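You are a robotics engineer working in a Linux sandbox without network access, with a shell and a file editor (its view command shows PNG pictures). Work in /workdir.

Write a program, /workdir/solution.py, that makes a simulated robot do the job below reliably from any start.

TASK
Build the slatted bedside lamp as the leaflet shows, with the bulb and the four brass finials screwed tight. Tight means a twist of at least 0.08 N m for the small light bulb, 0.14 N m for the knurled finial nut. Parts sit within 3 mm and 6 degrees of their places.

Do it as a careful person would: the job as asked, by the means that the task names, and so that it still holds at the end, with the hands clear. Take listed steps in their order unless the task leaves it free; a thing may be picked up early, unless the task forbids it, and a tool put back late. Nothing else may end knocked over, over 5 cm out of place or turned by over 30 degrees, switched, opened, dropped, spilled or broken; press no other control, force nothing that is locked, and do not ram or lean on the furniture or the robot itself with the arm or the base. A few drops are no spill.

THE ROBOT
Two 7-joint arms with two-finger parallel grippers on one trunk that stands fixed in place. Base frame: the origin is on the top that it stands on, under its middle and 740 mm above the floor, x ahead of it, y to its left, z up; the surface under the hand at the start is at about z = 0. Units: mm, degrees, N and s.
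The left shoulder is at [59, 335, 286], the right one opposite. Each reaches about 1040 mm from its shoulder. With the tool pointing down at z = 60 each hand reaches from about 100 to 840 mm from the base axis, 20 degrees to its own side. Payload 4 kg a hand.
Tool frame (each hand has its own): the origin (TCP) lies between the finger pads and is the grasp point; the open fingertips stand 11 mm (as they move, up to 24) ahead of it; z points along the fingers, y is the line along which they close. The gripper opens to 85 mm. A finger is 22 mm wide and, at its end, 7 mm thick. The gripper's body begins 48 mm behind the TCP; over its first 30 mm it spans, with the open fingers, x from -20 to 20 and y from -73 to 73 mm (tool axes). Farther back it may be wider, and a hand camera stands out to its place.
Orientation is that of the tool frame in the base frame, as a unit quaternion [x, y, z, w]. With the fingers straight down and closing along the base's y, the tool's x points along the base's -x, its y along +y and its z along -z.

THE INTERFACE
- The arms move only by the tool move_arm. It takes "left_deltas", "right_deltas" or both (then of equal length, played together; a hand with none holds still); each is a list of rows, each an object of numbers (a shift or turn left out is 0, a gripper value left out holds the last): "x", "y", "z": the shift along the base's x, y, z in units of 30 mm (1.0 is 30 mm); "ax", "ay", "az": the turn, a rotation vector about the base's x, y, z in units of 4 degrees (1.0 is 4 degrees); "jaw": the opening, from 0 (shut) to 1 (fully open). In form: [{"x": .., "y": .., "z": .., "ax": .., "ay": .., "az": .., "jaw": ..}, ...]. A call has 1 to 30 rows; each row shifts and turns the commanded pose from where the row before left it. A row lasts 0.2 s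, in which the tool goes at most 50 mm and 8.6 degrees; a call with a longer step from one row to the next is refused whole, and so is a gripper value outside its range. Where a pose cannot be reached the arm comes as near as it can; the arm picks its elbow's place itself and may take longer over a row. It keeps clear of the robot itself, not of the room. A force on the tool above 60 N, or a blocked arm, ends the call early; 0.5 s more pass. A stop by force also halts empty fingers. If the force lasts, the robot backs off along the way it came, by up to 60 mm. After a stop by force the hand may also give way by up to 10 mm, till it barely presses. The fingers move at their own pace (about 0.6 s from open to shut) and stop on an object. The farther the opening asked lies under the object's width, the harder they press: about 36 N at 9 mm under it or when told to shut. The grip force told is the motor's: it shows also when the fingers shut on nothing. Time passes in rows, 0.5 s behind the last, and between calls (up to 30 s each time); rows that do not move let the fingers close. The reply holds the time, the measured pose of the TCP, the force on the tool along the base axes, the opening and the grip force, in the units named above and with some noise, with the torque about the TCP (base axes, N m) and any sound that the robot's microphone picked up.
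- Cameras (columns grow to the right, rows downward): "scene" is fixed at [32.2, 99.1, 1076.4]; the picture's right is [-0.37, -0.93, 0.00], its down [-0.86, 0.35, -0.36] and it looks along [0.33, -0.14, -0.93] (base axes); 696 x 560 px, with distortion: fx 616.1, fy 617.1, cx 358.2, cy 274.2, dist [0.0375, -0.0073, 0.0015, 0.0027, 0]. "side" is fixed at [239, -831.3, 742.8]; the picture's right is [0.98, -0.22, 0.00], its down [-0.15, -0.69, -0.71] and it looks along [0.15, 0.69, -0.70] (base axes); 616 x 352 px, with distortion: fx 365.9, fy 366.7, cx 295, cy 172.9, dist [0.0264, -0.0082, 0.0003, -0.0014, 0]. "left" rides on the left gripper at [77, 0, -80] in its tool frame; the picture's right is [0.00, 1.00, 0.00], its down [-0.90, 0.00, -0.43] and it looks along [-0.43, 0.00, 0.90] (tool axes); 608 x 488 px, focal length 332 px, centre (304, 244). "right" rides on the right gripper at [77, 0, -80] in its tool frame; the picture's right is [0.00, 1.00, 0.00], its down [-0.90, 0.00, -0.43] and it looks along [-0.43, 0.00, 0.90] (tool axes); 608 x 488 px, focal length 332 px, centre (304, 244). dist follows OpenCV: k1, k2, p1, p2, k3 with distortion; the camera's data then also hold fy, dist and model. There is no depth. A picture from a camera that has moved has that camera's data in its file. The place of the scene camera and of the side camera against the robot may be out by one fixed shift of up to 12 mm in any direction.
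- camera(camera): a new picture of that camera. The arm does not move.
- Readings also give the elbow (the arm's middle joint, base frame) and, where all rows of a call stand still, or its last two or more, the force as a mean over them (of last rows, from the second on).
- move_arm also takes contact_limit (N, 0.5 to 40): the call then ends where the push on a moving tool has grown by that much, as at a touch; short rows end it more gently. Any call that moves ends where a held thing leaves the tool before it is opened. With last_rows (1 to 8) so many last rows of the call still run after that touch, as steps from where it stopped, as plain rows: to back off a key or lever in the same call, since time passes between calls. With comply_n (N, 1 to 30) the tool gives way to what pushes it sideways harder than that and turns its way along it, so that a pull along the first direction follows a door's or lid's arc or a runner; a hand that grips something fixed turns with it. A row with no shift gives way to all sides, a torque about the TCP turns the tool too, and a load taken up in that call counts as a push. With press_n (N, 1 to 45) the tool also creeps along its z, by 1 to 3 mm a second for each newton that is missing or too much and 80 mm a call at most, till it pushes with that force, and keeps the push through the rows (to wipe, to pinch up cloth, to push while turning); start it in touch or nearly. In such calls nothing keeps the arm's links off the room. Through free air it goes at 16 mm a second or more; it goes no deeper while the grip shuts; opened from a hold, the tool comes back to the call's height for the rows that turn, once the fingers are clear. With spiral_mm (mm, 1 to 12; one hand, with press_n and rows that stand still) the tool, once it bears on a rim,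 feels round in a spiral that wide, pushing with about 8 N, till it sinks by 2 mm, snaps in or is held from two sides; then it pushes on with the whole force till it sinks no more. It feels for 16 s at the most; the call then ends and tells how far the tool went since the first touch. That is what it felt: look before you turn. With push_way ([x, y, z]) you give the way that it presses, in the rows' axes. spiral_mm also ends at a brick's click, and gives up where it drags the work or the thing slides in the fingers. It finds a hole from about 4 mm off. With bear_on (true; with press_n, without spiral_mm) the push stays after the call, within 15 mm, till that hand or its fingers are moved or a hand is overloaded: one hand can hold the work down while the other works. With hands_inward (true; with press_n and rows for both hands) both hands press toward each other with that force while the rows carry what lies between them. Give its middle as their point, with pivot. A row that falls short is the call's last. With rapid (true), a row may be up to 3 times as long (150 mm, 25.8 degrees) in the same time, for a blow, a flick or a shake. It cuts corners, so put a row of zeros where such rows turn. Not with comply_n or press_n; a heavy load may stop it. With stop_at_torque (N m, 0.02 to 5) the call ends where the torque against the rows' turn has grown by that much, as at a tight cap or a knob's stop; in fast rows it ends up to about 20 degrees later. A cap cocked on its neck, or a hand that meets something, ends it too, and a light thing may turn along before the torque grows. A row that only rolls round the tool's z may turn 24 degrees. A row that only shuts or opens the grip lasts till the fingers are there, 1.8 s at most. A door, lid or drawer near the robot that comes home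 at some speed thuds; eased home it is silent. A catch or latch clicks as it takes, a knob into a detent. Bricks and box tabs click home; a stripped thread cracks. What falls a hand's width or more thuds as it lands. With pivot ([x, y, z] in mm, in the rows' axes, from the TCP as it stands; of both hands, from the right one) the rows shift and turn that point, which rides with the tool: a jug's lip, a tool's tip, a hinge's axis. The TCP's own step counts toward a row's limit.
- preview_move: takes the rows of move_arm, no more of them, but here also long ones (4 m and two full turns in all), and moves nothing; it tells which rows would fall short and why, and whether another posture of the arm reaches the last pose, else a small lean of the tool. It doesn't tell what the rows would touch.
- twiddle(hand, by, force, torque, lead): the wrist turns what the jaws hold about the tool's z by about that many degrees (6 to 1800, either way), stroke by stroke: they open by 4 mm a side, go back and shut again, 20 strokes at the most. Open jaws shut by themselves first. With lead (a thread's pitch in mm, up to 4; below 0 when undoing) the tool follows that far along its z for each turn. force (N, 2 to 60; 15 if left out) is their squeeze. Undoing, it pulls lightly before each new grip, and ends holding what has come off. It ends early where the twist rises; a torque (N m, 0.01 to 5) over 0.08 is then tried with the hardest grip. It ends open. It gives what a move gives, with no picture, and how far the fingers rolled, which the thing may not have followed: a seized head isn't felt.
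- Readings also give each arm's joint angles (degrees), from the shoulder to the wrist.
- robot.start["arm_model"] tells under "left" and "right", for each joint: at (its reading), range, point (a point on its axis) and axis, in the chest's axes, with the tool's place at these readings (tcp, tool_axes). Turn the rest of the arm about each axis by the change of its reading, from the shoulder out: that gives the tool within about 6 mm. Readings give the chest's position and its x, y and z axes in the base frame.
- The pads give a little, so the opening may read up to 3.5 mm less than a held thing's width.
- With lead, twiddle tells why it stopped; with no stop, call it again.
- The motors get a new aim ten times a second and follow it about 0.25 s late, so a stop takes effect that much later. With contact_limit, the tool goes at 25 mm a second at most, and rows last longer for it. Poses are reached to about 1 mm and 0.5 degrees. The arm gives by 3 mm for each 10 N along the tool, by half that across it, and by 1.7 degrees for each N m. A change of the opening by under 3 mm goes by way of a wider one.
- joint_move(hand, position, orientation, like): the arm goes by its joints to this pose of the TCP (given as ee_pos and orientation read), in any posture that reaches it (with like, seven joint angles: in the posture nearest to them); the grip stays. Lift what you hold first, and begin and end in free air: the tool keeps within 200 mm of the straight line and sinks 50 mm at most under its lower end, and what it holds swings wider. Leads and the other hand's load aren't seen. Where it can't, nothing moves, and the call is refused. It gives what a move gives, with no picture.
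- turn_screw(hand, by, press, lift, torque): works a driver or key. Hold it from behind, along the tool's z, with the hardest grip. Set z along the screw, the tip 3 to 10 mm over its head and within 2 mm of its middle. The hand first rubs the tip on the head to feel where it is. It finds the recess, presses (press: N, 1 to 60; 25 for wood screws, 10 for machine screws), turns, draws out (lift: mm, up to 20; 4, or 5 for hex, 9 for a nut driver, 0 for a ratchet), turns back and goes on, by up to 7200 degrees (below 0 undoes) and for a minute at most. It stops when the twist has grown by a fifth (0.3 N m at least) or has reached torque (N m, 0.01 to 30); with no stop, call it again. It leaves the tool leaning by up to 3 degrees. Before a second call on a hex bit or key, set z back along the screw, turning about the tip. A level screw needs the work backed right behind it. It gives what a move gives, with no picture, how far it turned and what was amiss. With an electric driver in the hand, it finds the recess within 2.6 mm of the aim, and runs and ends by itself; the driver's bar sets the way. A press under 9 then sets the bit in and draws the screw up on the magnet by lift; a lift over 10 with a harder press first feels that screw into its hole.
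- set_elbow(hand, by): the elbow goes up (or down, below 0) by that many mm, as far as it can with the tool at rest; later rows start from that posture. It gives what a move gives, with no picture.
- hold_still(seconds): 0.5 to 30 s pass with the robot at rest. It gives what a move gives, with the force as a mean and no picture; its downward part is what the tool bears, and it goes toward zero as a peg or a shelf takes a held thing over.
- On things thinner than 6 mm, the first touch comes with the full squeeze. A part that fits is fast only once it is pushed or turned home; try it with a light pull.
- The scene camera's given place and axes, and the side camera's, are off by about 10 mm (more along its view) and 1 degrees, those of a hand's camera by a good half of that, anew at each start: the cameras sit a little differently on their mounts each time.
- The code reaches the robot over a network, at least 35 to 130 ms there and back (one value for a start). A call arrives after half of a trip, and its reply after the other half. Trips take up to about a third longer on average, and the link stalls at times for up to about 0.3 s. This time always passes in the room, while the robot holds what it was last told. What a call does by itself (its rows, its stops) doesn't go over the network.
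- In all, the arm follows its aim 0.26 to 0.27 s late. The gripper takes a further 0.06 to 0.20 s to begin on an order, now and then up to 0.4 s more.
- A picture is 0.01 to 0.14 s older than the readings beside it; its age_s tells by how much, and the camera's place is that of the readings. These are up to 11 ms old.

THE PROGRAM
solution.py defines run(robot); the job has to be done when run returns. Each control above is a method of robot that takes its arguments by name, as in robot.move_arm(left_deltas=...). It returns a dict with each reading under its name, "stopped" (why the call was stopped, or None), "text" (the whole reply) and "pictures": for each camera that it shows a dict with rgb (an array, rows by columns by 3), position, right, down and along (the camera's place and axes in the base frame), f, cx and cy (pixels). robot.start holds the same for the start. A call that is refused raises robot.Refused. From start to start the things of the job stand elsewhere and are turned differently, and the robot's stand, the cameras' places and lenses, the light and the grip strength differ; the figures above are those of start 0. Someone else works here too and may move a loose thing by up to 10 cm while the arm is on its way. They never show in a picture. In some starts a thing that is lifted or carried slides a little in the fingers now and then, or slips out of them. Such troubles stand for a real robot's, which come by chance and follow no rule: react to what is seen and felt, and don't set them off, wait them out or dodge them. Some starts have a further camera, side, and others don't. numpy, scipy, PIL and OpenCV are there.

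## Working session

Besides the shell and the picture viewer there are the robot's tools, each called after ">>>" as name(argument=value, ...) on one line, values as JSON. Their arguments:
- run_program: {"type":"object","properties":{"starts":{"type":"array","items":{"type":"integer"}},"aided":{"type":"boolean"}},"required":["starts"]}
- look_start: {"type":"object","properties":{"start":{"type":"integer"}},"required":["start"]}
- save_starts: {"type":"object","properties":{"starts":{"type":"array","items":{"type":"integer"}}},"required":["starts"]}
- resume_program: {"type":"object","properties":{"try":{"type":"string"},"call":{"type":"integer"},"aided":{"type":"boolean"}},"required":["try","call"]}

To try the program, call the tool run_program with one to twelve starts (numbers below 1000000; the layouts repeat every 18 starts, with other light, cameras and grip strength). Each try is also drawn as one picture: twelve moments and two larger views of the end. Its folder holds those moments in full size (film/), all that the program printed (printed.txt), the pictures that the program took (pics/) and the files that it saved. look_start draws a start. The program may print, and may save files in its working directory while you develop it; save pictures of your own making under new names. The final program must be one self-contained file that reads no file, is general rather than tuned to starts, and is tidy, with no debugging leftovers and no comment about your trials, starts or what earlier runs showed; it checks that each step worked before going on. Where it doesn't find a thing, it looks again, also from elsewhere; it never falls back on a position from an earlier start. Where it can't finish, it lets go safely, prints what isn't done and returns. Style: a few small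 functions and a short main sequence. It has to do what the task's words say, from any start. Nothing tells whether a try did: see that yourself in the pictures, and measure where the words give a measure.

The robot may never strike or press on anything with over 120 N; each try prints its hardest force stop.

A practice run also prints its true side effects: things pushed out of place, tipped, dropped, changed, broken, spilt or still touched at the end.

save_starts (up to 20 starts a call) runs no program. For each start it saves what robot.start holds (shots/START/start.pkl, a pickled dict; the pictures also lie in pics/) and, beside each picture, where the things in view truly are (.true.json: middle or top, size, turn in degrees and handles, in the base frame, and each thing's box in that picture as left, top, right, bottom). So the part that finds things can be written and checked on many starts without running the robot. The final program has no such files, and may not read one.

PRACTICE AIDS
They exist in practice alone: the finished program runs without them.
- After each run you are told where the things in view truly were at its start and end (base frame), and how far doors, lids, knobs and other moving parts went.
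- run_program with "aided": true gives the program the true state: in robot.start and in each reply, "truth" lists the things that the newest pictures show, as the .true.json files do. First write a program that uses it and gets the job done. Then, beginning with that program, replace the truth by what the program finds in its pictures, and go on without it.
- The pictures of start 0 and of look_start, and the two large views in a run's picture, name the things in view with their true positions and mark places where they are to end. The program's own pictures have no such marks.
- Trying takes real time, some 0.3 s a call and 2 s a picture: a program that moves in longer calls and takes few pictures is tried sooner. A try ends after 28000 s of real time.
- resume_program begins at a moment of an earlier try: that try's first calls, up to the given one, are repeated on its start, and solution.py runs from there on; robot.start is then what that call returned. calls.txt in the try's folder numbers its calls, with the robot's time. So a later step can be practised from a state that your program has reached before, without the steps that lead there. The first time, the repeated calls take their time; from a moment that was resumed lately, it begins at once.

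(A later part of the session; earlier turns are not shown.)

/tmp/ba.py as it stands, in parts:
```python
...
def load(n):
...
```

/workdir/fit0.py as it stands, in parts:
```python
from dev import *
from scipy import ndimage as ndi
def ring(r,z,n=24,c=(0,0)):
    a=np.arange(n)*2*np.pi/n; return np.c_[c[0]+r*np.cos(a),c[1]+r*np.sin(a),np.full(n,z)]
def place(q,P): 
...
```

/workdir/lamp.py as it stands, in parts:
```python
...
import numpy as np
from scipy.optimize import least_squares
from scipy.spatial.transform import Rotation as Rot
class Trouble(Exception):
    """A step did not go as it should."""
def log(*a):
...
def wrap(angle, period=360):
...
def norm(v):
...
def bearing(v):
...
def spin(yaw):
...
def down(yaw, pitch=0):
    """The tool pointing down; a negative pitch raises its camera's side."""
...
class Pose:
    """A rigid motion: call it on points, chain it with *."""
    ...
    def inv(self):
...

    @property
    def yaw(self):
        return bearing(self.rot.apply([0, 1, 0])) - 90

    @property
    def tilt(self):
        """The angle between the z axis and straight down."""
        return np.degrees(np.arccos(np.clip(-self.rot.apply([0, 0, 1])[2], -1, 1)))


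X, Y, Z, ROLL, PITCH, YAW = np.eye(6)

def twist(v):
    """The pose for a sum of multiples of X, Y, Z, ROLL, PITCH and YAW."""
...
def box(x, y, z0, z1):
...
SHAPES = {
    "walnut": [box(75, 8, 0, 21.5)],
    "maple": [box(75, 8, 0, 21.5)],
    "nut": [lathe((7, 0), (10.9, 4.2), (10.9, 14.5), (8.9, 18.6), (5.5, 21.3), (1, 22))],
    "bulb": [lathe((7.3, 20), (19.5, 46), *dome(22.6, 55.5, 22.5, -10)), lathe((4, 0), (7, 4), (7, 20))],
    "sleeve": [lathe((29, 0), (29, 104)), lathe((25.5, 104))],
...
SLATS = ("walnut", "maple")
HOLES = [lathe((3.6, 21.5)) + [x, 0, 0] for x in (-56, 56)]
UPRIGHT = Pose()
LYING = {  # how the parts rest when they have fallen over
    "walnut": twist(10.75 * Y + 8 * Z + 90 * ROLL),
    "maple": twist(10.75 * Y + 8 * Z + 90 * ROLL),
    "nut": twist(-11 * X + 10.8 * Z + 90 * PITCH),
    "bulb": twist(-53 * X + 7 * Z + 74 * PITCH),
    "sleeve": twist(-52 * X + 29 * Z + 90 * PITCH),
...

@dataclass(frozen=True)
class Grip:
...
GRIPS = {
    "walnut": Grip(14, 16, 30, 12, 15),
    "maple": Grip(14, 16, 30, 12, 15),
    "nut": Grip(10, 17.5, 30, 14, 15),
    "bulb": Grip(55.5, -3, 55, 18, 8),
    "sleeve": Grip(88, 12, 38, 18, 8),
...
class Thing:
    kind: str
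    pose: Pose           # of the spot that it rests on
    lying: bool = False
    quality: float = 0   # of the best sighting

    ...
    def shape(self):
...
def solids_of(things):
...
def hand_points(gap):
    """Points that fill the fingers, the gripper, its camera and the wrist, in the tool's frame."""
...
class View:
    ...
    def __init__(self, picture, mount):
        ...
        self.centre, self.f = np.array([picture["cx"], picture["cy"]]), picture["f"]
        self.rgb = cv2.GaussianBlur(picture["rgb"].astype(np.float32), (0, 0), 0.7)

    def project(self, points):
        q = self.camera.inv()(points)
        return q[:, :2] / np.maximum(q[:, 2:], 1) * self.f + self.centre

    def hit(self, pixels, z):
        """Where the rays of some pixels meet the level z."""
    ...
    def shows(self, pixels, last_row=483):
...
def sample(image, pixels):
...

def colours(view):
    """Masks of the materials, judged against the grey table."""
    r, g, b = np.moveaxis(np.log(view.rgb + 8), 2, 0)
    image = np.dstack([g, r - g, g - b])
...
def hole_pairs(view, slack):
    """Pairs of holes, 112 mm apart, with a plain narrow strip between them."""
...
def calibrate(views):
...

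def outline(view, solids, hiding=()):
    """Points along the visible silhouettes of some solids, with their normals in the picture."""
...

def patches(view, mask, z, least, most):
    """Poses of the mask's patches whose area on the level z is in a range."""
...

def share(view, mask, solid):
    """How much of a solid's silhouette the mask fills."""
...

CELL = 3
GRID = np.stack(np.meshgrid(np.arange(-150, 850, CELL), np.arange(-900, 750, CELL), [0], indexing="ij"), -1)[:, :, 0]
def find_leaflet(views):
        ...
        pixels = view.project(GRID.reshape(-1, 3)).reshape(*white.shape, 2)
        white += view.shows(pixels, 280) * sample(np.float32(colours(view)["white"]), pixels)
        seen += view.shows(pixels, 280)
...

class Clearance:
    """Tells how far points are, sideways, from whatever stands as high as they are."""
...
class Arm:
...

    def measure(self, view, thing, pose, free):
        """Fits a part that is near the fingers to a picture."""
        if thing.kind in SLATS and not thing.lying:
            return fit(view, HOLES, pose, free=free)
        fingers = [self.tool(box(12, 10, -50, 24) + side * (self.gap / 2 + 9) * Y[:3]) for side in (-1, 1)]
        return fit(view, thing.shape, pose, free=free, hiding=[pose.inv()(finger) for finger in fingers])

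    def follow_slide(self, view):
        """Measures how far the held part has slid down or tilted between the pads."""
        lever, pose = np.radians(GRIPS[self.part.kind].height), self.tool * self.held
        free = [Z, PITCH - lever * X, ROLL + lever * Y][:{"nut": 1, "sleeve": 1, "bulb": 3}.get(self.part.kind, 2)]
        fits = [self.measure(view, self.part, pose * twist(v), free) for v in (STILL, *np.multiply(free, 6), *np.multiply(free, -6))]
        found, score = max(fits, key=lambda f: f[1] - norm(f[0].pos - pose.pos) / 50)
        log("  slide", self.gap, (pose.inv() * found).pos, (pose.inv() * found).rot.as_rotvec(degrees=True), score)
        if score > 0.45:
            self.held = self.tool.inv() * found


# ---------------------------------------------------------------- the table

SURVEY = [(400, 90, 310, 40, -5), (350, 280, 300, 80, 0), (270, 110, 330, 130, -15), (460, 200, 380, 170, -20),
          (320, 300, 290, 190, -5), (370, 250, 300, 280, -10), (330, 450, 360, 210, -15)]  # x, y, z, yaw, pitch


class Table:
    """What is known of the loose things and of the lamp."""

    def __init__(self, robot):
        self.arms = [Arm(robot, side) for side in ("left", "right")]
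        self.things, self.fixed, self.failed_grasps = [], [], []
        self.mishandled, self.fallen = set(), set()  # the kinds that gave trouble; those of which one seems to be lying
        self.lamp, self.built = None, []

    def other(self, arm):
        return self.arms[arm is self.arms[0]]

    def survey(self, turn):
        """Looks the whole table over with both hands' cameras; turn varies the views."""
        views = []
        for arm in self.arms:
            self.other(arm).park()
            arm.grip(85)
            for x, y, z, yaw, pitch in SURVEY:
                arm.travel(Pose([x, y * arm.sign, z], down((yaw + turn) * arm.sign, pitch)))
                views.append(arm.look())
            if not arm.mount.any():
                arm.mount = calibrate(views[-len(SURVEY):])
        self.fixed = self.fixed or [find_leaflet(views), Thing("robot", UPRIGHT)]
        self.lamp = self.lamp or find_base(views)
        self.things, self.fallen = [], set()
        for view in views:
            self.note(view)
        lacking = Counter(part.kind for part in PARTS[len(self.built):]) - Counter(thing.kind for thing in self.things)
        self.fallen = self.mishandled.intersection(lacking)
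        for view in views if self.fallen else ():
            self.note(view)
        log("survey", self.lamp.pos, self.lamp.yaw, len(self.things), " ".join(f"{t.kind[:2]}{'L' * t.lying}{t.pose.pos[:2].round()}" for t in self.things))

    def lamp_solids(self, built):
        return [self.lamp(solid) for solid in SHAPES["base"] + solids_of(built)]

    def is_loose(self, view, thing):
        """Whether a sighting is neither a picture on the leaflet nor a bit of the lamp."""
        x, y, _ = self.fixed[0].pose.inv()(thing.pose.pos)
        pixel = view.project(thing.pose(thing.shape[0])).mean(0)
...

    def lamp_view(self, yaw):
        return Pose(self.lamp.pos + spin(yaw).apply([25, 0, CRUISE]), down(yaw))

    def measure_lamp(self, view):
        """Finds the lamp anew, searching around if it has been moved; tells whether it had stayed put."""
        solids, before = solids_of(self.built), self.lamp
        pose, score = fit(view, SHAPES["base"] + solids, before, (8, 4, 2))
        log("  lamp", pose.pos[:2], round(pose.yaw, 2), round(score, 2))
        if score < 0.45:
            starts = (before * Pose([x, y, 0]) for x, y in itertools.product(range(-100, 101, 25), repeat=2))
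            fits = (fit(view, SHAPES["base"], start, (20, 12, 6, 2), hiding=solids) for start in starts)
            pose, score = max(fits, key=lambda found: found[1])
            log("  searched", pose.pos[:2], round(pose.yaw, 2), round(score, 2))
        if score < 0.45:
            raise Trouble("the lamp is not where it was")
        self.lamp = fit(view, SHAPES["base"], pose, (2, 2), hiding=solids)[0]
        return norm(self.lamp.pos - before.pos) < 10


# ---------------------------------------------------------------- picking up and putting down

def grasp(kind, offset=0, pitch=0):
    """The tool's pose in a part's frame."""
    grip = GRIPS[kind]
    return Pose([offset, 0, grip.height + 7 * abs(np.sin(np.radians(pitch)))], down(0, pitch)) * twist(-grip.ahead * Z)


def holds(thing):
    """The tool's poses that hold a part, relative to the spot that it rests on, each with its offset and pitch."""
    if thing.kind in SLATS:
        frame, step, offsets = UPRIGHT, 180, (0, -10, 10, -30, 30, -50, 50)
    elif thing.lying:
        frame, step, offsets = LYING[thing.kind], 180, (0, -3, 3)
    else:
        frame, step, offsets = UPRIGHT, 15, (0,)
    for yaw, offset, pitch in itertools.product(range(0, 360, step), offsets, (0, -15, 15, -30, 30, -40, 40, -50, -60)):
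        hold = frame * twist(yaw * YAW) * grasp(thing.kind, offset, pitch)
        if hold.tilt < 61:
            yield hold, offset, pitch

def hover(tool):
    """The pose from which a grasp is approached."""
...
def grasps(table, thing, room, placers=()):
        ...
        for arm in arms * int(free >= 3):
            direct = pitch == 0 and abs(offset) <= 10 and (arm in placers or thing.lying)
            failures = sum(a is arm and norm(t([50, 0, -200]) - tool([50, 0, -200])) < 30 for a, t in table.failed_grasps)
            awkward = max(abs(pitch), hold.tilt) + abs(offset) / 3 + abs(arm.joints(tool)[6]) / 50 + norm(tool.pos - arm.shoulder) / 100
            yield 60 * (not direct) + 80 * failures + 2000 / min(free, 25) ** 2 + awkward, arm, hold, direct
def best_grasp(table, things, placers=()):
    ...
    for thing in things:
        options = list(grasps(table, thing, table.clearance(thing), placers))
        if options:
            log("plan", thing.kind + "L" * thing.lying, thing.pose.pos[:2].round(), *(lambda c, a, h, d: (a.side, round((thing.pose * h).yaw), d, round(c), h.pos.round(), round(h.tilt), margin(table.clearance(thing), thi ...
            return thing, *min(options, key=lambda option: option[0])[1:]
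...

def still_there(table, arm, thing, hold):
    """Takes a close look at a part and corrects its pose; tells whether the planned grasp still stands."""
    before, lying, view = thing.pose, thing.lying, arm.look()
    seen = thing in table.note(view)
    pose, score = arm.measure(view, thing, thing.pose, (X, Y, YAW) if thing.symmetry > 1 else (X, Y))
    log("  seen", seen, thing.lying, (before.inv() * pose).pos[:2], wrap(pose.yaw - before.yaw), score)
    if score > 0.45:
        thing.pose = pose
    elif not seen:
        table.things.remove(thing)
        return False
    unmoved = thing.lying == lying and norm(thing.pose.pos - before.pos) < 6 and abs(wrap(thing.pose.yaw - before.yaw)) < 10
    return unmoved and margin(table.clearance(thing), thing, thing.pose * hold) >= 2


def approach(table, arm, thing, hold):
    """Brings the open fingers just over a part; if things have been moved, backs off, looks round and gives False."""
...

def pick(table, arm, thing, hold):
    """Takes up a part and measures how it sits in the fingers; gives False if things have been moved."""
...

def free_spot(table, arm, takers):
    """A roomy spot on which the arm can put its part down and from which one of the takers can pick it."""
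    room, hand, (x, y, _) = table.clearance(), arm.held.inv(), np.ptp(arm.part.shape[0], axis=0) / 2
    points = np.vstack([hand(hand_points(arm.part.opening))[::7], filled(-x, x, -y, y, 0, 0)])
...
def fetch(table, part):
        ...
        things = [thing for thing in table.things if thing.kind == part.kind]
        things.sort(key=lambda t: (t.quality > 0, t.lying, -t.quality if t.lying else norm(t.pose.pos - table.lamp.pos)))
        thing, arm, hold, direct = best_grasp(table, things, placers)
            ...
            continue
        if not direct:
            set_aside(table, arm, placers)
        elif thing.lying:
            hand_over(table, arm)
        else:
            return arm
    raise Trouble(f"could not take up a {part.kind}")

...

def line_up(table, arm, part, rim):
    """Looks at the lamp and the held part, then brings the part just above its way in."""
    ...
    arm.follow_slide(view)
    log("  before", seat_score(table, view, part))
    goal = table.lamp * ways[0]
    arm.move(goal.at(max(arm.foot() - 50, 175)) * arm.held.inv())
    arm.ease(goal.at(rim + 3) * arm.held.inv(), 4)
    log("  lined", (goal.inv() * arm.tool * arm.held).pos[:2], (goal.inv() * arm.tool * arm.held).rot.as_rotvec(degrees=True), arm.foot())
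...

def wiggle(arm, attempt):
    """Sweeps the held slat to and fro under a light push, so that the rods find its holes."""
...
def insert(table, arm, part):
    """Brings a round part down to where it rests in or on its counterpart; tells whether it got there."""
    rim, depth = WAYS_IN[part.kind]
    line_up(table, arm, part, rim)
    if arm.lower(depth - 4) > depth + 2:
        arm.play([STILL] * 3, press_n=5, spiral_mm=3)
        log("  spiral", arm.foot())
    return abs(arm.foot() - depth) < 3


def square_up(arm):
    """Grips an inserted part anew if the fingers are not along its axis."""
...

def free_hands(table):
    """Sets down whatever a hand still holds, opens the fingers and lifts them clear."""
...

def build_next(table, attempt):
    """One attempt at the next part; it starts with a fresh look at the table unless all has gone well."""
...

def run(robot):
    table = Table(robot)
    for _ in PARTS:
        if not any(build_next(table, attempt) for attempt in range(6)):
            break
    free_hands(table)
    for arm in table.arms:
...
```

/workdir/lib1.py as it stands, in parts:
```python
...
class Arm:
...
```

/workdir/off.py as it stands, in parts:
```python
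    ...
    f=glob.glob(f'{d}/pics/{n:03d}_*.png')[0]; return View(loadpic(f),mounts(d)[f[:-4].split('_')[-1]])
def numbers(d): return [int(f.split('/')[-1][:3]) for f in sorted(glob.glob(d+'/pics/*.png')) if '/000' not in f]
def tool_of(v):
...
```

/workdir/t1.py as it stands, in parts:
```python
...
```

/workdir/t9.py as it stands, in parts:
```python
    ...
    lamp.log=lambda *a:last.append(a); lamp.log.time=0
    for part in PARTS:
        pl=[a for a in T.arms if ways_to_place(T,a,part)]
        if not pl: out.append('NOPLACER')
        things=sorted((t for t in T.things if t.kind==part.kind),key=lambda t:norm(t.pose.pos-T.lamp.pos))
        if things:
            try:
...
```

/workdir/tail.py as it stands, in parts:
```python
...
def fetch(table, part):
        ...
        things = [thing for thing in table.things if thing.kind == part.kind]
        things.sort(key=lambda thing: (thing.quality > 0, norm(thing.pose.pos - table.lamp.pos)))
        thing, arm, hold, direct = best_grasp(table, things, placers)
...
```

View /workdir/v/a.png

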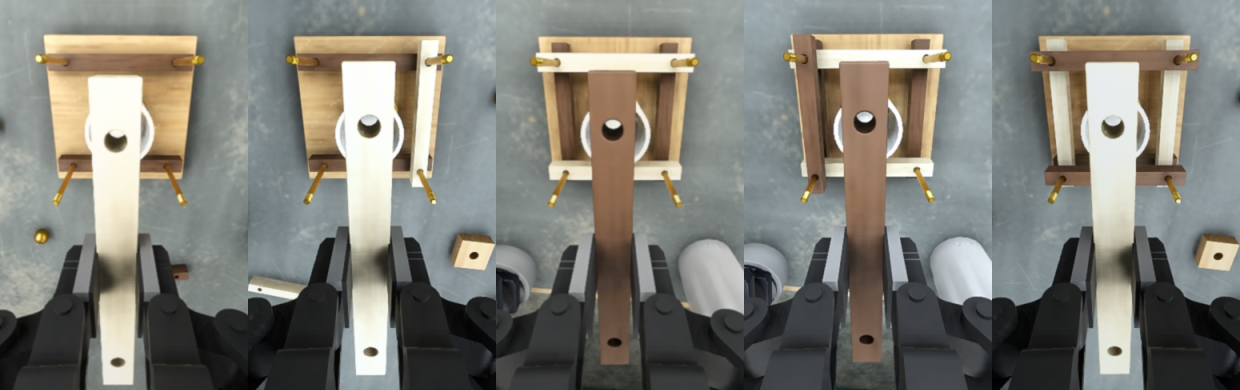

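```bash
cd /workdir && cp lamp.py lamp_v3.py && cat > edit2.py <<'E'
import re
s=open('lamp_v3.py').read()
def rep(a,b,n=1):
    global s
    assert s.count(a)>=1,a
    s=s.replace(a,b)
def block(start,end,new):
    global s
    i=s.index(start); j=s.index(end,i+1); s=s[:i]+new+s[j:]
rep('from scipy.optimize','from scipy import ndimage\nfrom scipy.optimize')
block('LYING = {','@dataclass(frozen','''LYING = {  # a part on its side
    "walnut": twist(10.75 * Y + 8 * Z + 90 * ROLL),
    "maple": twist(10.75 * Y + 8 * Z + 90 * ROLL),
    "nut": twist(-10 * X + 10.9 * Z + 90 * PITCH),
}
TILTS = {"nut": (0, 48, 90, 138, 172), "bulb": (0, 74), "sleeve": (0, 90)}  # at which the round parts can rest


''')
rep('''    pose: Pose           # of the spot that it rests on
    lying: bool = False
''','''    pose: Pose           # of the spot that it would rest on
    lying: bool = False  # on its side, as seen from that spot
''')
rep('''    @property
    def width(self):''','''    @property
    def middle(self):
        return self.pose(self.shape[0].mean(0))

    @property
    def level(self):
        """Whether it rests flat on the table."""
        return self.pose.tilt > 179.9 and abs(self.pose.pos[2]) < 0.1

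    @property
    def width(self):''')
rep('''        q = self.camera.inv()(points)
''','''        q = (points - self.camera.pos) @ self.camera.rot.as_matrix()
''')
rep('''        self.rgb = cv2.GaussianBlur(picture["rgb"].astype(np.float32), (0, 0), 0.7)
''','''        self.rgb = cv2.GaussianBlur(picture["rgb"].astype(np.float32), (0, 0), 0.7)
        self.masks = colours(self.rgb)
''')
rep('''def colours(view):
    """Masks of the materials, judged against the grey table."""
    r, g, b = np.moveaxis(np.log(view.rgb + 8), 2, 0)''','''def colours(rgb):
    """Masks of the materials, judged against the grey table."""
    r, g, b = np.moveaxis(np.log(rgb + 8), 2, 0)''')
rep('colours(view)["white"]','view.masks["white"]')
block('def outline(','def patches(','''def rim(view, solid):
    """A solid's silhouette: its corners, and its sides' lengths and outward normals in the picture."""
    corners = solid[cv2.convexHull(np.float32(view.project(solid)), returnPoints=False).ravel()]
    sides = np.diff(view.project(np.r_[corners, corners[:1]]), axis=0)
    return corners, norm(sides), sides[:, ::-1] * [1, -1] / (norm(sides)[:, None] + 1e-9)


def outline(view, solids, hiding=()):
    """Points along the visible silhouettes of some solids, with their normals in the picture."""
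    everything = [*solids, *hiding]
    rims, points, normals = [rim(view, solid) for solid in everything], [], []
    for corners, lengths, outward in rims[:len(solids)]:
        ends = np.r_[0, np.cumsum(lengths)]
        at = np.linspace(0, ends[-1], int(np.clip(ends[-1] / 4, 60, 400)), endpoint=False)
        points.append(np.column_stack([np.interp(at, ends, np.r_[c, c[0]]) for c in corners.T]))
        normals.append(outward[np.searchsorted(ends[:-1], at, "right") - 1])
    owner = np.repeat(range(len(solids)), [len(line) for line in points])
    points, normals = np.vstack(points), np.vstack(normals)
    pixels = view.project(points)
    keep = view.shows(pixels)
    for i, (solid, (corners, _, outward)) in enumerate(zip(everything, rims)):
        outside = (pixels @ outward.T - (view.project(corners) * outward).sum(1)).max(1) > 2
        keep &= outside | (owner == i) | (points[:, 2] > solid[:, 2].max() - 1)
    return points[keep], normals[keep]


def edges(view, points, normals, reach):
    """Which points of an outline have an edge of the picture near them, and the pixels of those edges."""
    pixels, offsets = view.project(points), np.arange(-reach - 1, reach + 1.1, 0.25)
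    profile = sample(view.rgb, pixels[:, None] + offsets[:, None] * normals[:, None])
    contrast = norm(profile[:, 8:] - profile[:, :-8])
    best = contrast.argmax(1)
    near = (contrast.max(1) > 15) & (best > 0) & (best < contrast.shape[1] - 1)
    return points[near], normals[near], (pixels + offsets[best + 4, None] * normals)[near]


def fit(views, solids, pose, reaches=(6, 3, 2), free=(X, Y, YAW), hiding=()):
    """Moves solids along their free axes onto the pictures' edges.

    Gives the new pose and the share of the outline that lies on an edge."""
    for reach in reaches:
        lines = [(view, *outline(view, [pose(solid) for solid in solids], hiding)) for view in views]
        lines = [(view, points, normals) for view, points, normals in lines if len(points) >= 20]
        if not lines:
            return pose, 0
        found, back = [(view, *edges(view, points, normals, reach)) for view, points, normals in lines], pose.inv()

        def misses(v):
            shift = pose * twist(v @ free) * back
            return np.concatenate([((view.project(shift(p)) - edge) * n).sum(1) for view, p, n, edge in found])

        change = least_squares(lambda v: np.r_[misses(v), v / 10], np.zeros(len(free)),
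                               loss="cauchy", f_scale=reach / 4, ftol=1e-3).x
        half_mm = np.concatenate([0.5 * view.f / norm(p - view.camera.pos) for view, p, *_ in found])
        score = (np.abs(misses(change)) < np.maximum(1, half_mm)).sum() / sum(len(line[1]) for line in lines)
        pose = pose * twist(change @ free)
    return pose, score


''')
block('def share(','CELL = 3','''def cover(view, solids):
    """A mask of the silhouettes of some solids."""
    mask = np.zeros(view.rgb.shape[:2], np.uint8)
    for solid in solids:
        cv2.fillConvexPoly(mask, cv2.convexHull(np.int32(view.project(solid))), 1)
    return mask


def share(view, kind, solid):
    """How much of a solid's silhouette has the colour of a kind."""
    inside = cover(view, [solid]) > 0
    return view.masks[COLOURS[kind]][inside].sum() / max(1, inside.sum())


COLOURS = {"walnut": "brown", "maple": "white", "nut": "brass", "bulb": "white", "sleeve": "white",
           "block": "oak", "base": "oak"}
PATCHES = [  # how upright things show: the height of the patch, and its least and greatest area
    ("nut", 11, 200, 900), ("bulb", 52, 700, 3000), ("sleeve", 60, 1200, 14000), ("sleeve", 104, 1800, 3600),
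    ("block", 24, 1200, 4500), ("base", 30, 12000, 45000)]


def detect(view):
    """The upright things on the table in a view, each with how well its model fits."""
    for pair in hole_pairs(view, 2):
        a, b = view.hit(pair, 21.5)
        pose = Pose((a + b) / 2, spin(bearing(b - a))).at(0)
        for kind in SLATS:
            if share(view, kind, pose(box(50, 6, 21.5, 21.5))) > 0.6:
                yield Thing(kind, pose), fit([view], SHAPES[kind], pose, (2,))[1]
    for kind, *patch in PATCHES:
        for guess in patches(view, view.masks[COLOURS[kind]], *patch):
            pose, score = fit([view], SHAPES[kind], guess, (3, 2) if kind == "nut" else (14, 8, 4, 2))
            if share(view, kind, pose(SHAPES[kind][0])) > (0.08 if kind == "sleeve" else 0.25):
                yield Thing(kind, pose), score


''')
rep('''class Clearance:''','''def lumps(views, kind, alike, unlike):
    """Guesses at parts in any position: the biggest lumps of their colour that the views agree on.

    The known solids that are alike in colour don't count; they and the unlike ones may hide a part."""
    space = GRID[::2, ::2, None] + np.arange(10, 170, 2 * CELL)[:, None] * Z[:3]
    votes, vetoes = np.zeros((2, *space.shape[:3]))
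    for view in views:
        mask, pixels = view.masks[COLOURS[kind]], view.project(space.reshape(-1, 3))
        explained, hidden = (cv2.dilate(cover(view, solids), np.ones((7, 7))) > 0 for solids in (alike, alike + unlike))
        shown = view.shows(pixels, 280)
        columns, rows = np.int32(pixels[shown] + 0.5).T
        votes.flat[shown] += (mask & ~explained)[rows, columns]
        vetoes.flat[shown] += (~mask & ~hidden)[rows, columns]
    labels = ndimage.label((votes >= 2) & (votes >= 3 * vetoes))[0]
    weights = np.bincount(labels.ravel(), np.where(labels, votes, 0).ravel())
    for label in np.argsort(-weights)[:min(8, np.count_nonzero(weights > 20))]:
        points, weight = space[labels == label], votes[labels == label] ** 2
        middle = np.average(points, 0, weight)
        axis = np.linalg.eigh((points - middle).T * weight @ (points - middle))[1][:, -1]
        along = spin(bearing(axis)) * twist(-np.degrees(np.arcsin(axis[2])) * PITCH).rot
        yield Thing(kind, Pose(middle - along.apply(SHAPES[kind][0].mean(0)), along))


def variants(guess):
    """The ways in which a part may have come to rest where a guess has it."""
    kind, pose = guess.kind, guess.pose
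    if kind in SLATS:
        starts = [pose * twist(pitch * PITCH) for pitch in (-10, 0, 10)] + [Pose(pose.pos, spin(pose.yaw)).at(0)]
        return [Thing(kind, start * twist(shift * X), lying)
                for start in starts for shift in (-25, 0, 25) for lying in (False, True)]
    turns = [spin(yaw) * twist(tilt * PITCH).rot for tilt in TILTS[kind] for yaw in range(0, 360 if tilt else 1, 30)]
    return [Thing(kind, Pose(guess.middle - turn.apply(SHAPES[kind][0].mean(0)), turn).at(
        -turn.apply(np.vstack(SHAPES[kind]))[:, 2].min())) for turn in turns]


def identify(views, guess, others):
    """The part, in whatever position, that fits several views best near a guess, and how well it fits."""
    views = [view for view in views if view.shows(view.project(guess.middle[None]), 300)]
    hiding = [solid for solid in others if norm(solid - guess.middle)[:].min() < 160]

    def refined(things, reaches, free):
        fits = [(thing, *fit(views, thing.shape, thing.pose, reaches, free, hiding)) for thing in things]
        return [(Thing(t.kind, pose, t.lying), score) for t, pose, score in sorted(fits, key=lambda f: -f[2])]

    rough = refined(variants(guess), (14, 7, 3), (X, Y, Z))
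    thing, score = refined([thing for thing, _ in rough[:12]], (10, 6, 4, 3, 2), np.eye(6))[0]
    flat = Pose(thing.pose.pos, spin(thing.pose.yaw)).at(0)
    if norm(flat(thing.shape[0]) - thing.pose(thing.shape[0])).max() < 5:
        thing.pose = fit(views, thing.shape, flat, hiding=hiding)[0]
    elif thing.kind == "nut" and thing.pose.tilt < 75:  # too far over to be righted in one go
        axis = thing.pose.rot.apply(Z[:3])
        upended = Pose(thing.pose.pos, spin(bearing(axis))) * twist((180 - thing.pose.tilt) * PITCH)
        thing = Thing("nut", upended * LYING["nut"].inv(), True)
    coloured = views and max(share(view, thing.kind, thing.pose(thing.shape[0])) for view in views) > 0.2
    return thing, score * bool(coloured)


class Clearance:''')
block('    def measure(self, view, thing, pose, free):','# ---------------------------------------------------------------- the table','''    def measure(self, view, thing, pose, free):
        """Fits a part that is near the fingers to a picture."""
        fingers = [self.tool(box(12, 10, -50, 24) + side * (self.gap / 2 + 9) * Y[:3]) for side in (-1, 1)]
        marks = HOLES if thing.kind in SLATS and not thing.lying else []
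        return fit([view], thing.shape + marks, pose, free=free, hiding=fingers)

    def follow_slide(self, view):
        """Measures how far the held part has slid down and, if that does not explain the picture, tilted."""
        lever, pose = np.radians(GRIPS[self.part.kind].height), self.tool * self.held
        axes = np.array([Z, PITCH - lever * X, ROLL + lever * Y])
        fits = []
        for count in {1, {"walnut": 2, "maple": 2, "bulb": 3}.get(self.part.kind, 1)}:
            for start in (STILL, *(6 * axes[:count]), *(-6 * axes[:count])):
                found, score = self.measure(view, self.part, pose * twist(start), axes[:count])
                fits.append((score - 0.12 * (count > 1) - norm(found.pos - pose.pos) / 100, found))
        score, found = max(fits, key=lambda f: f[0])
        log("  slide", self.gap, (pose.inv() * found).pos, (pose.inv() * found).rot.as_rotvec(degrees=True), score)
        if score > 0.35:
            self.held = self.tool.inv() * found


''')
block('class Table:','    def lamp_view(','''class Table:
    """What is known of the loose things and of the lamp."""

    def __init__(self, robot):
        self.arms = [Arm(robot, side) for side in ("left", "right")]
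        self.things, self.fixed, self.failed_grasps = [], [], []
        self.lamp, self.built = None, []

    def other(self, arm):
        return self.arms[arm is self.arms[0]]

    def lamp_solids(self, built):
        return [self.lamp(solid) for solid in SHAPES["base"] + solids_of(built)]

    def solids(self, but=None):
        """Everything but one loose thing."""
        return solids_of([t for t in self.things + self.fixed if t is not but]) + self.lamp_solids(self.built)

    def lacking(self):
        """The kinds of which fewer are known than the lamp still needs."""
        return list(Counter(part.kind for part in PARTS[len(self.built):]) - Counter(t.kind for t in self.things))

    def survey(self, turn):
        """Looks the whole table over with both hands' cameras and gives the views; turn varies them."""
        views, known = [], self.things
        for arm in self.arms:
            self.other(arm).park()
            arm.grip(85)
            for x, y, z, yaw, pitch in SURVEY:
                arm.travel(Pose([x, y * arm.sign, z], down((yaw + turn) * arm.sign, pitch)))
                views.append(arm.look())
            if not arm.mount.any():
                arm.mount = calibrate(views[-len(SURVEY):])
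        self.fixed = self.fixed or [find_leaflet(views), Thing("robot", UPRIGHT)]
        self.lamp, self.things = self.lamp or find_base(views), []
        for view in views:
            self.note(view)
        log("survey", self.lamp.pos, self.lamp.yaw, len(self.things), self.lacking())
        for thing in [t for t in self.things if known and t.kind in GRIPS]:
            if not any(k.quality and k.kind == thing.kind and norm(k.pose.pos - thing.pose.pos) < 6 for k in known):
                self.inspect(thing)
        return views

    def is_loose(self, view, thing):
        """Whether a sighting is neither a picture on the leaflet nor a bit of the lamp."""
        x, y, _ = self.fixed[0].pose.inv()(thing.pose.pos)
        silhouette = cover(view, [thing.pose(thing.shape[0])]) > 0
        on_lamp = cover(view, self.lamp_solids(self.built))[silhouette].sum() > 0.4 * silhouette.sum()
        return not (on_lamp or thing.kind == "base" or thing.pose.pos[0] > 800 or (x > 0 and abs(y) < 210))

    def note(self, view):
        """Takes in the upright things that a view shows, and gives them."""
        seen = []
        for new, score in sorted(detect(view), key=lambda found: -found[1]):
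            if score < (0.5 if new.kind == "nut" else 0.7) or not self.is_loose(view, new):
                continue
            near = (t for t in self.things if t.kind == new.kind and norm((t.middle - new.middle)[:2]) < max(20, t.width))
            thing, quality = next(near, new), score / norm(view.camera.pos - new.pose.pos)
            if thing is new:
                self.things.append(new)
            if thing.level and not thing.lying and thing not in seen:
                seen.append(thing)
                if quality > min(thing.quality, 1 / 300):
                    yaw = thing.pose.yaw + wrap(new.pose.yaw - thing.pose.yaw, thing.symmetry)
                    thing.pose, thing.quality = Pose(new.pose.pos, spin(yaw)), quality
        return seen

    def look_round(self, point):
        """Close views of a point from all sides that an arm gets to."""
        room, tools = Clearance(self.solids()), []
        for yaw in range(0, 360, 60):
            ladder = (Pose(point, down(yaw, 15)) * twist(-back * Z) for back in (110, 150, 190, 240))
            tools += [tool for tool in ladder if room(tool(hand_points(85))) > 12][:1]
        arm = max(self.arms, key=lambda arm: sum(map(arm.reaches, tools)))
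        self.other(arm).park()
        arm.grip(85)
        views = []
        for tool in sorted(filter(arm.reaches, tools), key=lambda tool: arm.joints(tool)[6]):
            arm.travel(tool)
            views.append(arm.look())
        return views

    def inspect(self, guess):
        """Replaces a guess at a part that may have fallen over by what close views show."""
        views = self.look_round(guess.middle)
        self.things = [thing for thing in self.things if thing is not guess]
        thing, score = identify(views, guess, self.solids())
        log("  inspect", thing.kind, guess.middle.round(), len(views), thing.lying, thing.middle.round(), round(180 - thing.pose.tilt), score)
        if score > 0.5:
            self.things.append(thing)

    def search(self, views):
        """Looks for the lacking parts in any position."""
        for kind in self.lacking():
            alike = [t for t in self.things + self.built if COLOURS[t.kind] == COLOURS[kind]]
            alike = solids_of(self.fixed + [t for t in alike if t in self.things]) + [
                self.lamp(solid) for solid in solids_of(t for t in alike if t in self.built)]
            found = [identify(views, guess, self.solids()) for guess in lumps(views, kind, alike, self.solids())]
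            log("  search", kind, *(f"{t.middle.round()}{s:.2f}" for t, s in found))
            for guess, score in sorted(found, key=lambda f: -f[1])[:4]:
                if score > 0.3 and kind in self.lacking():
                    self.inspect(guess)

''')
block('    def measure_lamp(','# ---------------------------------------------------------------- picking','''    def measure_lamp(self, view):
        """Finds the lamp anew, searching around if it has been moved; tells whether it had stayed put."""
        solids, before = solids_of(self.built), self.lamp
        pose, score = fit([view], SHAPES["base"] + solids, before, (8, 4, 2))
        log("  lamp", pose.pos[:2], round(pose.yaw, 2), round(score, 2))
        if score < 0.45:
            starts = (before * Pose([x, y, 0]) for x, y in itertools.product(range(-100, 101, 25), repeat=2))
            fits = (fit([view], SHAPES["base"] + solids, start, (20, 12, 6, 2)) for start in starts)
            pose, score = max(fits, key=lambda found: found[1])
            log("  searched", pose.pos[:2], round(pose.yaw, 2), round(score, 2))
        if score < 0.45:
            raise Trouble("the lamp is not where it was")
        self.lamp = fit([view], SHAPES["base"], pose, (2, 2), hiding=[pose(solid) for solid in solids])[0]
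        return norm(self.lamp.pos - before.pos) < 10

    def seated(self, views, part):
        """The pose of a part if the views show it at its seat; it may yet stand higher on its rods or thread."""
        seat = self.lamp * part.pose
        top = {"bulb": 9, "sleeve": 1, "nut": 7}.get(part.kind, max(1, 100 - seat.pos[2]))
        fits = [fit(views, part.shape, seat * twist(rise * Z), (3, 2), (X, Y, Z), self.lamp_solids(self.built))
                for rise in np.arange(0, top, 4)]
        pose, score = max(fits, key=lambda found: found[1])
        log("  check", len(views), (seat.inv() * pose).pos, score)
        return pose if score > 0.5 else None


''')
block('def grasp(kind','def hover(','''def grasp(kind, offset=0, pitch=0):
    """The tool's pose in a part's frame."""
    return Pose([offset, 0, GRIPS[kind].height], down(0, pitch)) * twist(-GRIPS[kind].ahead * Z)


def holds(thing):
    """The tool's poses that hold a part with the fingertips off the table, in its frame, each with offset and pitch."""
    yaws = range(0, 360, 180 if thing.kind in SLATS or thing.lying else 15)
    offsets = (0, -10, 10, -30, 30, -50, 50) if thing.kind in SLATS else (0,)
    for yaw, offset, pitch in itertools.product(yaws, offsets, (0, -15, 15, -30, 30, -40, 40, -50, -60)):
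        tool = thing.pose * twist(yaw * YAW) * grasp(thing.kind, offset, pitch)
        lift = max(0, 3.5 + abs(pitch) / 30 - tool(box(11, thing.opening / 2 + 4, 24, 24))[:, 2].min())
        if tool.tilt < 61 and lift < 24 - GRIPS[thing.kind].ahead:
            yield thing.pose.inv() * tool.at(tool.pos[2] + lift), offset, pitch


''')
rep('''            direct = pitch == 0 and abs(offset) <= 10 and (arm in placers or thing.lying)
''','''            handy = thing.kind in SLATS if thing.lying else arm in placers
            direct = handy and thing.level and pitch == 0 and abs(offset) <= 10
''')
rep('max(abs(pitch), hold.tilt)','max(abs(pitch), tool.tilt)')
rep('table.clearance(thing)','Clearance(table.solids(thing))')
rep('table.clearance()','Clearance(table.solids())')
rep('round(h.tilt)','round((thing.pose * h).tilt)')
block('def still_there(','def approach(','''def still_there(table, arm, thing, hold):
    """Takes a close look at a part and corrects its pose; tells whether the planned grasp still stands."""
    before, view = thing.pose, arm.look()
    seen = thing in table.note(view)
    pose, score = arm.measure(view, thing, thing.pose, (X, Y, YAW) if thing.symmetry > 1 else (X, Y))
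    log("  seen", seen, (before.inv() * pose).pos[:2], wrap(pose.yaw - before.yaw), score)
    if score < 0.45 and not seen:
        table.things.remove(thing)
        return False
    if score >= 0.45 and thing.level:
        thing.pose = pose
    unmoved = norm(thing.pose.pos - before.pos) < 6 and abs(wrap(thing.pose.yaw - before.yaw)) < 10
    return unmoved and margin(Clearance(table.solids(thing)), thing, thing.pose * hold) >= 2


''')
block('def pick(','def free_spot(','''def pose_in_hand(arm, thing):
    """Measures the pose of a part that the fingers have just closed on."""
    yaw = arm.tool.yaw + wrap(180 * round((thing.pose.yaw - arm.tool.yaw) / 180), thing.symmetry)
    centred = Pose(arm.tool(arm.tool.inv()(thing.pose.pos) * [1, 0, 1]), spin(yaw)).at(0)
    pose, score = arm.measure(arm.look(), thing, centred, (X, Y, YAW) if thing.kind in SLATS else (X, Y))
    log("  held", arm.gap, (centred.inv() * pose).pos[:2], wrap(pose.yaw - centred.yaw), score)
    if score < 0.3:
        arm.release()
        raise Trouble(f"the {thing.kind} is not where it should be in the fingers")
    return pose


def pick(table, arm, thing, hold):
    """Takes up a part; gives False if things have been moved."""
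    table.failed_grasps.append((arm, thing.pose * hold))
    if not approach(table, arm, thing, hold):
        return False
    table.things.remove(thing)
    if arm.ease(thing.pose * hold, 8):
        raise Trouble(f"the fingers did not get round the {thing.kind}")
    log("  at", ((thing.pose * hold).inv() * arm.tool).pos)
    arm.clamp(thing)
    pose = pose_in_hand(arm, thing) if thing.level else thing.pose
    arm.held = arm.tool.inv() * pose
    table.failed_grasps.pop()
    arm.move(hover(arm.tool), 20)
    return True


''')
rep('''        if not direct:
            set_aside(table, arm, placers)
        elif thing.lying:
            hand_over(table, arm)
        else:
            return arm
''','''        if direct and not thing.lying:
            return arm
        hand_over(table, arm) if direct else set_aside(table, arm, placers)
        if thing.lying or not thing.level:
            table.inspect(table.things[-1])
''')
rep('''things.sort(key=lambda t: (t.quality > 0, t.lying, -t.quality if t.lying else norm(t.pose.pos - table.lamp.pos)))''','''things.sort(key=lambda thing: (thing.quality > 0, norm(thing.pose.pos - table.lamp.pos)))''')
rep('''    log("  before", seat_score(table, view, part))
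''','')
rep('''    rim, depth = WAYS_IN[part.kind]
    line_up(table, arm, part, rim)
    if arm.lower(depth - 4) > depth + 2:
        arm.play([STILL] * 3, press_n=5, spiral_mm=3)
        log("  spiral", arm.foot())
''','''    mouth, depth = WAYS_IN[part.kind]
    goal = line_up(table, arm, part, mouth)
    if arm.lower(depth - 4) > depth + 2:
        arm.play([STILL] * 3, press_n=5, spiral_mm=3)
        log("  spiral", arm.foot())
    log("  in", (goal.inv() * arm.tool * arm.held).pos[:2], round(goal.yaw))
''')
rep('def line_up(table, arm, part, rim):','def line_up(table, arm, part, mouth):'); rep('goal.at(rim + 3)','goal.at(mouth + 3)')
block('def square_up(','def free_hands(','''def take_hold(arm, part, pose):
    """Grips a part that stands on its thread squarely."""
    if arm.ease(pose * grasp(part.kind), 8):
        raise Trouble(f"the fingers did not get round the {part.kind}")
    arm.clamp(part)
    arm.held = arm.tool.inv() * pose


def screw(arm, part):
    """Turns an inserted part till it is well over the twist that is tight and has gone down its thread."""
    (lead, tight), rolled, pose = THREADS[part.kind], 0, arm.tool * arm.held
    if arm.tool.tilt > 2:
        log("  square", arm.tool.tilt)
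        arm.release()
        take_hold(arm, part, Pose(pose.pos, spin(pose.yaw)))
    arm.play([STILL] * 3, press_n=5)
    log("  pressed", arm.foot())
    travel, arm.part = min(arm.foot(), WAYS_IN[part.kind][1]) - part.pose.pos[2], None
    for _ in range(6):
        reply = arm.robot.twiddle(hand=arm.side, by=1800, force=15, lead=lead, torque=tight + 0.045)
        stop, rolled = arm.read(reply) or "", rolled + reply["fingers rolled"]
        log("  twiddle", reply.get("fingers rolled"), round(arm.foot(), 1), arm.gap)
        slipped_at = re.search(r"slip, at about ([\\d.]+)", stop)
        holds_fast = "rose to the torque" in stop or slipped_at and float(slipped_at[1]) > tight + 0.02
        if holds_fast and rolled / 360 * lead > travel - 2:
            return
    raise Trouble(f"the {part.kind} does not screw home")


def finish(table, arm, part):
    """Tightens a part that has been put in, lets it go and checks that it is in its place."""
    if part.kind in THREADS:
        screw(arm, part)
    arm.release(part.width + (12 if part.kind in THREADS else 9))
    arm.move(arm.tool.at(CRUISE))
    arm.move(table.lamp_view(arm.tool.yaw))
    view = arm.look()
    table.measure_lamp(view)
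    if not table.seated([view], part):
        raise Trouble(f"the {part.kind} is not to be seen in its place")


def mount(table, part):
    arm = fetch(table, part)
    put_in = thread_slat if part.kind in SLATS else insert
    if not any(put_in(table, arm, part) for _ in range(3)):
        raise Trouble(f"the {part.kind} does not go into its place")
    finish(table, arm, part)


def take_over(table, part):
    """Tells whether a part has stayed in its place after some trouble, and tightens it if so."""
    pose = table.seated(table.look_round(table.lamp(part.middle)), part)
    if pose and part.kind in THREADS:
        arm = max(table.arms, key=lambda arm: len(ways_to_place(table, arm, part)))
        table.other(arm).park()
        goal = aim(table, arm, part)[0].at(pose.pos[2])
        arm.grip(part.opening)
        arm.move(goal * grasp(part.kind) * twist(-60 * Z))
        take_hold(arm, part, goal)
        finish(table, arm, part)
    return pose is not None


''')
block('def line_up(','def wiggle(','''def aim(table, arm, part):
    """Looks at the lamp from above; gives the pose of a part's seat and the view."""
    for _ in range(3):
        ways = ways_to_place(table, arm, part)
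        if not ways:
            raise Trouble("the lamp is out of this arm's reach")
        arm.travel(table.lamp_view((table.lamp * ways[0]).yaw))
        view = arm.look()
        if table.measure_lamp(view):
            break
    return table.lamp * ways[0], view


def line_up(table, arm, part, mouth):
    """Brings the held part just above its way in; gives the pose of its seat."""
    arm.move(arm.tool.at(arm.tool.pos[2] + max(0, 165 - arm.foot())), 5, contact_limit=5)
    goal, view = aim(table, arm, part)
    arm.follow_slide(view)
    arm.move(goal.at(max(arm.foot() - 50, 175)) * arm.held.inv())
    arm.ease(goal.at(mouth + 3) * arm.held.inv(), 4)
    log("  lined", (goal.inv() * arm.tool * arm.held).pos[:2], (goal.inv() * arm.tool * arm.held).rot.as_rotvec(degrees=True), arm.foot())
    return goal


''')
block('def build_next(','def run(','''def build(table, part, attempt):
    """One attempt at the next part; it starts with a fresh look at the table unless all has gone well."""
    try:
        if attempt or not table.lamp:
            free_hands(table)
            views = table.survey(20 * (attempt % 3) - 10 * (attempt > 0))
            if attempt and part.kind in table.lacking() and take_over(table, part):
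                return True
            table.search(views)
        make_room(table)
        mount(table, part)
    except Trouble as trouble:
        log("TROUBLE", trouble)
        return False
    return True


''')
rep('''    for _ in PARTS:
        if not any(build_next(table, attempt) for attempt in range(6)):
            break
''','''    for part in PARTS:
        if not any(build(table, part, attempt) for attempt in range(7)):
            break
        table.built.append(part)
''')
rep('norm(solid - guess.middle)[:].min()','norm(solid - guess.middle).min()')
open('lamp.py','w').write(s)
E
python edit2.py && python -c "import lamp" && python -m pyflakes lamp.py 2>/dev/null; cat > t19.py <<'E'
# offline: survey + search on the survey pictures of a run
from off import *
import sys,time,pickle
class Fake: start=pickle.load(open('shots/0/start.pkl','rb'))
def surveys(d):
    N=numbers(d); V=[(n,view(d,n)) for n in N]; out=[]
    for i,(n,v) in enumerate(V):
        if norm(tool_of(v).pos-[400,90,310])<8 and i+14<=len(V): out.append([v for _,v in V[i:i+14]])
    return out
def test(d,k,nbuilt,kind):
    S=surveys(d); T=Table(Fake); T.fixed=[find_leaflet(S[0]),Thing('robot',UPRIGHT)]; T.lamp=find_base(S[0]); T.built=PARTS[:nbuilt]
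    t0=time.time()
    for v in S[k]: T.note(v)
    print(d,len(S),len(T.things),T.lacking(),round(time.time()-t0))
    T.things=[t for t in T.things if t.kind!=kind or t.kind in SLATS]; T.lacking=lambda:[kind]; T.inspect=lambda g:print('   ',g.lying,g.middle.round(1),g.pose.rot.as_matrix()[:,[0,2]].T.round(2).tolist(),g.level)
    lamp.log=lambda *a:print('  ',*a); t0=time.time(); T.search(S[k]); print('   s',round(time.time()-t0)); lamp.log=lambda *a:None
if __name__=='__main__': test(*eval(sys.argv[1]))
E
nproc; for a in '"runs/028_start211",-1,11,"walnut"' '"runs/028_start209",1,1,"sleeve"' '"runs/028_start202",0,0,"sleeve"' '"runs/026_start101",1,0,"bulb"' '"runs/028_start211",2,8,"maple"'; do timeout 550 python t19.py "$a" > "v/o_$RANDOM.txt" 2>&1 & done; wait; cat v/o_*.txt | cut -c1-260; rm v/o_*.txt
```

```text
2
Traceback (most recent call last):
  File "/workdir/t19.py", line 17, in <module>
    if __name__=='__main__': test(*eval(sys.argv[1]))
                             ~~~~^^^^^^^^^^^^^^^^^^^^
  File "/workdir/t19.py", line 11, in test
    S=surveys(d); T=Table(Fake); T.fixed=[find_leaflet(S[0]),Thing('robot',UPRIGHT)]; T.lamp=find_base(S[0]); T.built=PARTS[:nbuilt]
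  File "/workdir/t19.py", line 6, in surveys
    N=numbers(d); V=[(n,view(d,n)) for n in N]; out=[]
                        ~~~~^^^^^
  File "/workdir/off.py", line 9, in view
    f=glob.glob(f'{d}/pics/{n:03d}_*.png')[0]; return View(loadpic(f),mounts(d)[f[:-4].split('_')[-1]])
      ~~~~~~~~~~~~~~~~~~~~~~~~~~~~~~~~~~~~^^^
IndexError: list index out of range
runs/028_start202 6 17 [] 9
     search sleeve [388. 280.  18.]0.16 [393. 260.  49.]0.18 [403. 251.   4.]0.19 [388. 262.  48.]0.17 [475.  67.  18.]0.15
   s 17
Traceback (most recent call last):
  File "/workdir/t19.py", line 17, in <module>
    if __name__=='__main__': test(*eval(sys.argv[1]))
                             ~~~~^^^^^^^^^^^^^^^^^^^^
  File "/workdir/t19.py", line 11, in test
    S=surveys(d); T=Table(Fake); T.fixed=[find_leaflet(S[0]),Thing('robot',UPRIGHT)]; T.lamp=find_base(S[0]); T.built=PARTS[:nbuilt]
  File "/workdir/t19.py", line 6, in surveys
    N=numbers(d); V=[(n,view(d,n)) for n in N]; out=[]
                        ~~~~^^^^^
  File "/workdir/off.py", line 9, in view
    f=glob.glob(f'{d}/pics/{n:03d}_*.png')[0]; return View(loadpic(f),mounts(d)[f[:-4].split('_')[-1]])
      ~~~~~~~~~~~~~~~~~~~~~~~~~~~~~~~~~~~~^^^
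IndexError: list index out of range
runs/026_start101 2 16 ['walnut'] 6
     search bulb [428. 172.  26.]0.75 [397. 129.  36.]0.00 [413. 317.  19.]0.00 [428. 172.  26.]0.78 [ 475. -229.   19.]0.00 [424. 116.  12.]0.00
    False [428.3 172.5  26.4] [[1.0, 0.09, 0.04], [-0.04, 0.02, 1.0]] False
    False [427.7 172.5  26.3] [[0.99, 0.02, 0.15], [-0.15, 0.03, 0.99]] False
   s 17
Traceback (most recent call last):
  File "/workdir/t19.py", line 17, in <module>
    if __name__=='__main__': test(*eval(sys.argv[1]))
                             ~~~~^^^^^^^^^^^^^^^^^^^^
  File "/workdir/t19.py", line 11, in test
    S=surveys(d); T=Table(Fake); T.fixed=[find_leaflet(S[0]),Thing('robot',UPRIGHT)]; T.lamp=find_base(S[0]); T.built=PARTS[:nbuilt]
  File "/workdir/t19.py", line 6, in surveys
    N=numbers(d); V=[(n,view(d,n)) for n in N]; out=[]
                        ~~~~^^^^^
  File "/workdir/off.py", line 9, in view
    f=glob.glob(f'{d}/pics/{n:03d}_*.png')[0]; return View(loadpic(f),mounts(d)[f[:-4].split('_')[-1]])
      ~~~~~~~~~~~~~~~~~~~~~~~~~~~~~~~~~~~~^^^
IndexError: list index out of range
```

```bash
cd /workdir && python - <<'E'
s=open('off.py').read()
s=s.replace("def numbers(d): return [int(f.split('/')[-1][:3]) for f in sorted(glob.glob(d+'/pics/*.png')) if '/000' not in f]","def numbers(d): return sorted(int(f.split('/')[-1].split('_')[0]) for f in glob.glob(d+'/pics/*.png') if '/000_' not in f)")
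open('off.py','w').write(s)
s=open('lamp.py').read()
a='''        fits = [(thing, *fit(views, thing.shape, thing.pose, reaches, free, hiding)) for thing in things]
        return [(Thing(t.kind, pose, t.lying), score) for t, pose, score in sorted(fits, key=lambda f: -f[2])]
'''
b='''        fits = [(thing, *fit(views, thing.shape, thing.pose, reaches, free, hiding)) for thing in things]
        found = [(Thing(thing.kind, pose, thing.lying), score) for thing, pose, score in fits]
        found = [(thing, score * (np.vstack(solids_of([thing]))[:, 2].min() > -4)) for thing, score in found]
        return sorted(found, key=lambda pair: -pair[1])
'''
assert a in s; open('lamp.py','w').write(s.replace(a,b))
s=open('t19.py').read()
s=s.replace('''N=numbers(d); V=[(n,view(d,n)) for n in N]; out=[]
    for i,(n,v) in enumerate(V):
        if norm(tool_of(v).pos-[400,90,310])<8 and i+14<=len(V): out.append([v for _,v in V[i:i+14]])
    return out''','''N=numbers(d); out=[]
    for i,n in enumerate(N):
        j=json.load(open(glob.glob(f'{d}/pics/{n:03d}_*.json')[0])); j=j.get('camera',j) if isinstance(j.get('camera'),dict) else j
        class V: given=Pose(j['position'],Rot.from_matrix(np.column_stack([j[k] for k in('right','down','along')])))
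        if norm(tool_of(V).pos-[400,90,310])<8 and i+14<=len(N): out.append(N[i:i+14])
    return Lazy(d,out)
class Lazy:
    def __init__(s,d,o): s.d,s.o,s.c=d,o,{}
    def __len__(s): return len(s.o)
    def __getitem__(s,k):
        if k not in s.c: s.c[k]=[view(s.d,n) for n in s.o[k]]
        return s.c[k]''')
open('t19.py','w').write(s)
E
cat > par.sh <<'E'
#!/bin/bash
# runs a script on several arguments, two at a time
s=$1; shift; i=0; rm -f v/o_*.txt
for a in "$@"; do i=$((i+1)); OMP_NUM_THREADS=1 OPENBLAS_NUM_THREADS=1 timeout 270 python $s "$a" > v/o_$(printf %02d $i).txt 2>&1 & [ $((i%2)) = 0 ] && wait; done; wait; cat v/o_*.txt | cut -c1-230 | tail -60
E
chmod +x par.sh; ./par.sh t19.py '"runs/028_start211",-1,11,"walnut"' '"runs/028_start209",1,1,"sleeve"' '"runs/026_start101",1,0,"bulb"' '"runs/028_start211",2,8,"maple"'
```

```text
runs/028_start211 11 6 ['walnut'] 7
     search walnut [227. -65.  34.]0.94 [398. -38.  71.]0.36 [583.  96.  14.]0.66 [357. -10.  85.]0.36 [565. 270.  85.]0.38 [339.  23.  -3.]0.00 [292. -71.  25.]0.78 [ 360. -116.   35.]0.64
    True [227.  -65.4  34.5] [[-0.78, -0.52, -0.34], [-0.35, -0.09, 0.93]] False
    False [291.8 -70.7  24.8] [[0.32, -0.95, 0.02], [-0.08, -0.01, 1.0]] False
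    False [582.8  95.7  14.4] [[0.01, -1.0, -0.02], [-0.19, -0.02, 0.98]] False
    True [ 360.2 -115.8   35.3] [[-0.95, -0.31, -0.0], [-0.04, 0.11, 0.99]] False
   s 21
runs/028_start209 5 15 ['sleeve'] 10
     search sleeve [ 526. -490.   29.]1.00
    False [ 525.7 -489.6   28.6] [[0.05, -0.02, -1.0], [0.2, 0.98, -0.01]] False
   s 4
runs/026_start101 2 16 ['walnut'] 10
     search bulb [427. 177.  23.]0.71 [397. 129.  36.]0.00 [413. 317.  19.]0.00 [430. 178.  22.]0.42 [ 475. -229.   19.]0.00 [418. 145.  70.]0.25
    False [426.6 177.3  22.8] [[0.04, 0.35, -0.93], [-0.37, 0.87, 0.32]] False
    False [429.9 177.6  22.4] [[0.09, 0.23, -0.97], [0.26, 0.93, 0.25]] False
   s 18
runs/028_start211 11 6 ['maple', 'walnut'] 10
     search maple [612. 258.  75.]0.51 [ 384. -256.    8.]0.89 [ 650. -186.   11.]0.80 [396. 329. 103.]0.23 [586.  96.  15.]0.58 [ 628. -174.   60.]0.45 [606.  73. 179.]0.47 [ 377. -198.   86.]0.30
    True [ 384.2 -256.5    8. ] [[0.11, 0.99, 0.0], [0.0, 0.0, 1.0]] True
    False [ 649.6 -186.1   10.8] [[-0.78, 0.63, 0.0], [-0.0, 0.0, 1.0]] True
    True [585.6  95.8  15.2] [[0.02, -0.99, -0.14], [-0.09, -0.14, 0.99]] False
    True [612.2 257.5  75.3] [[-0.01, -1.0, 0.0], [-0.15, 0.0, 0.99]] False
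   s 20
```

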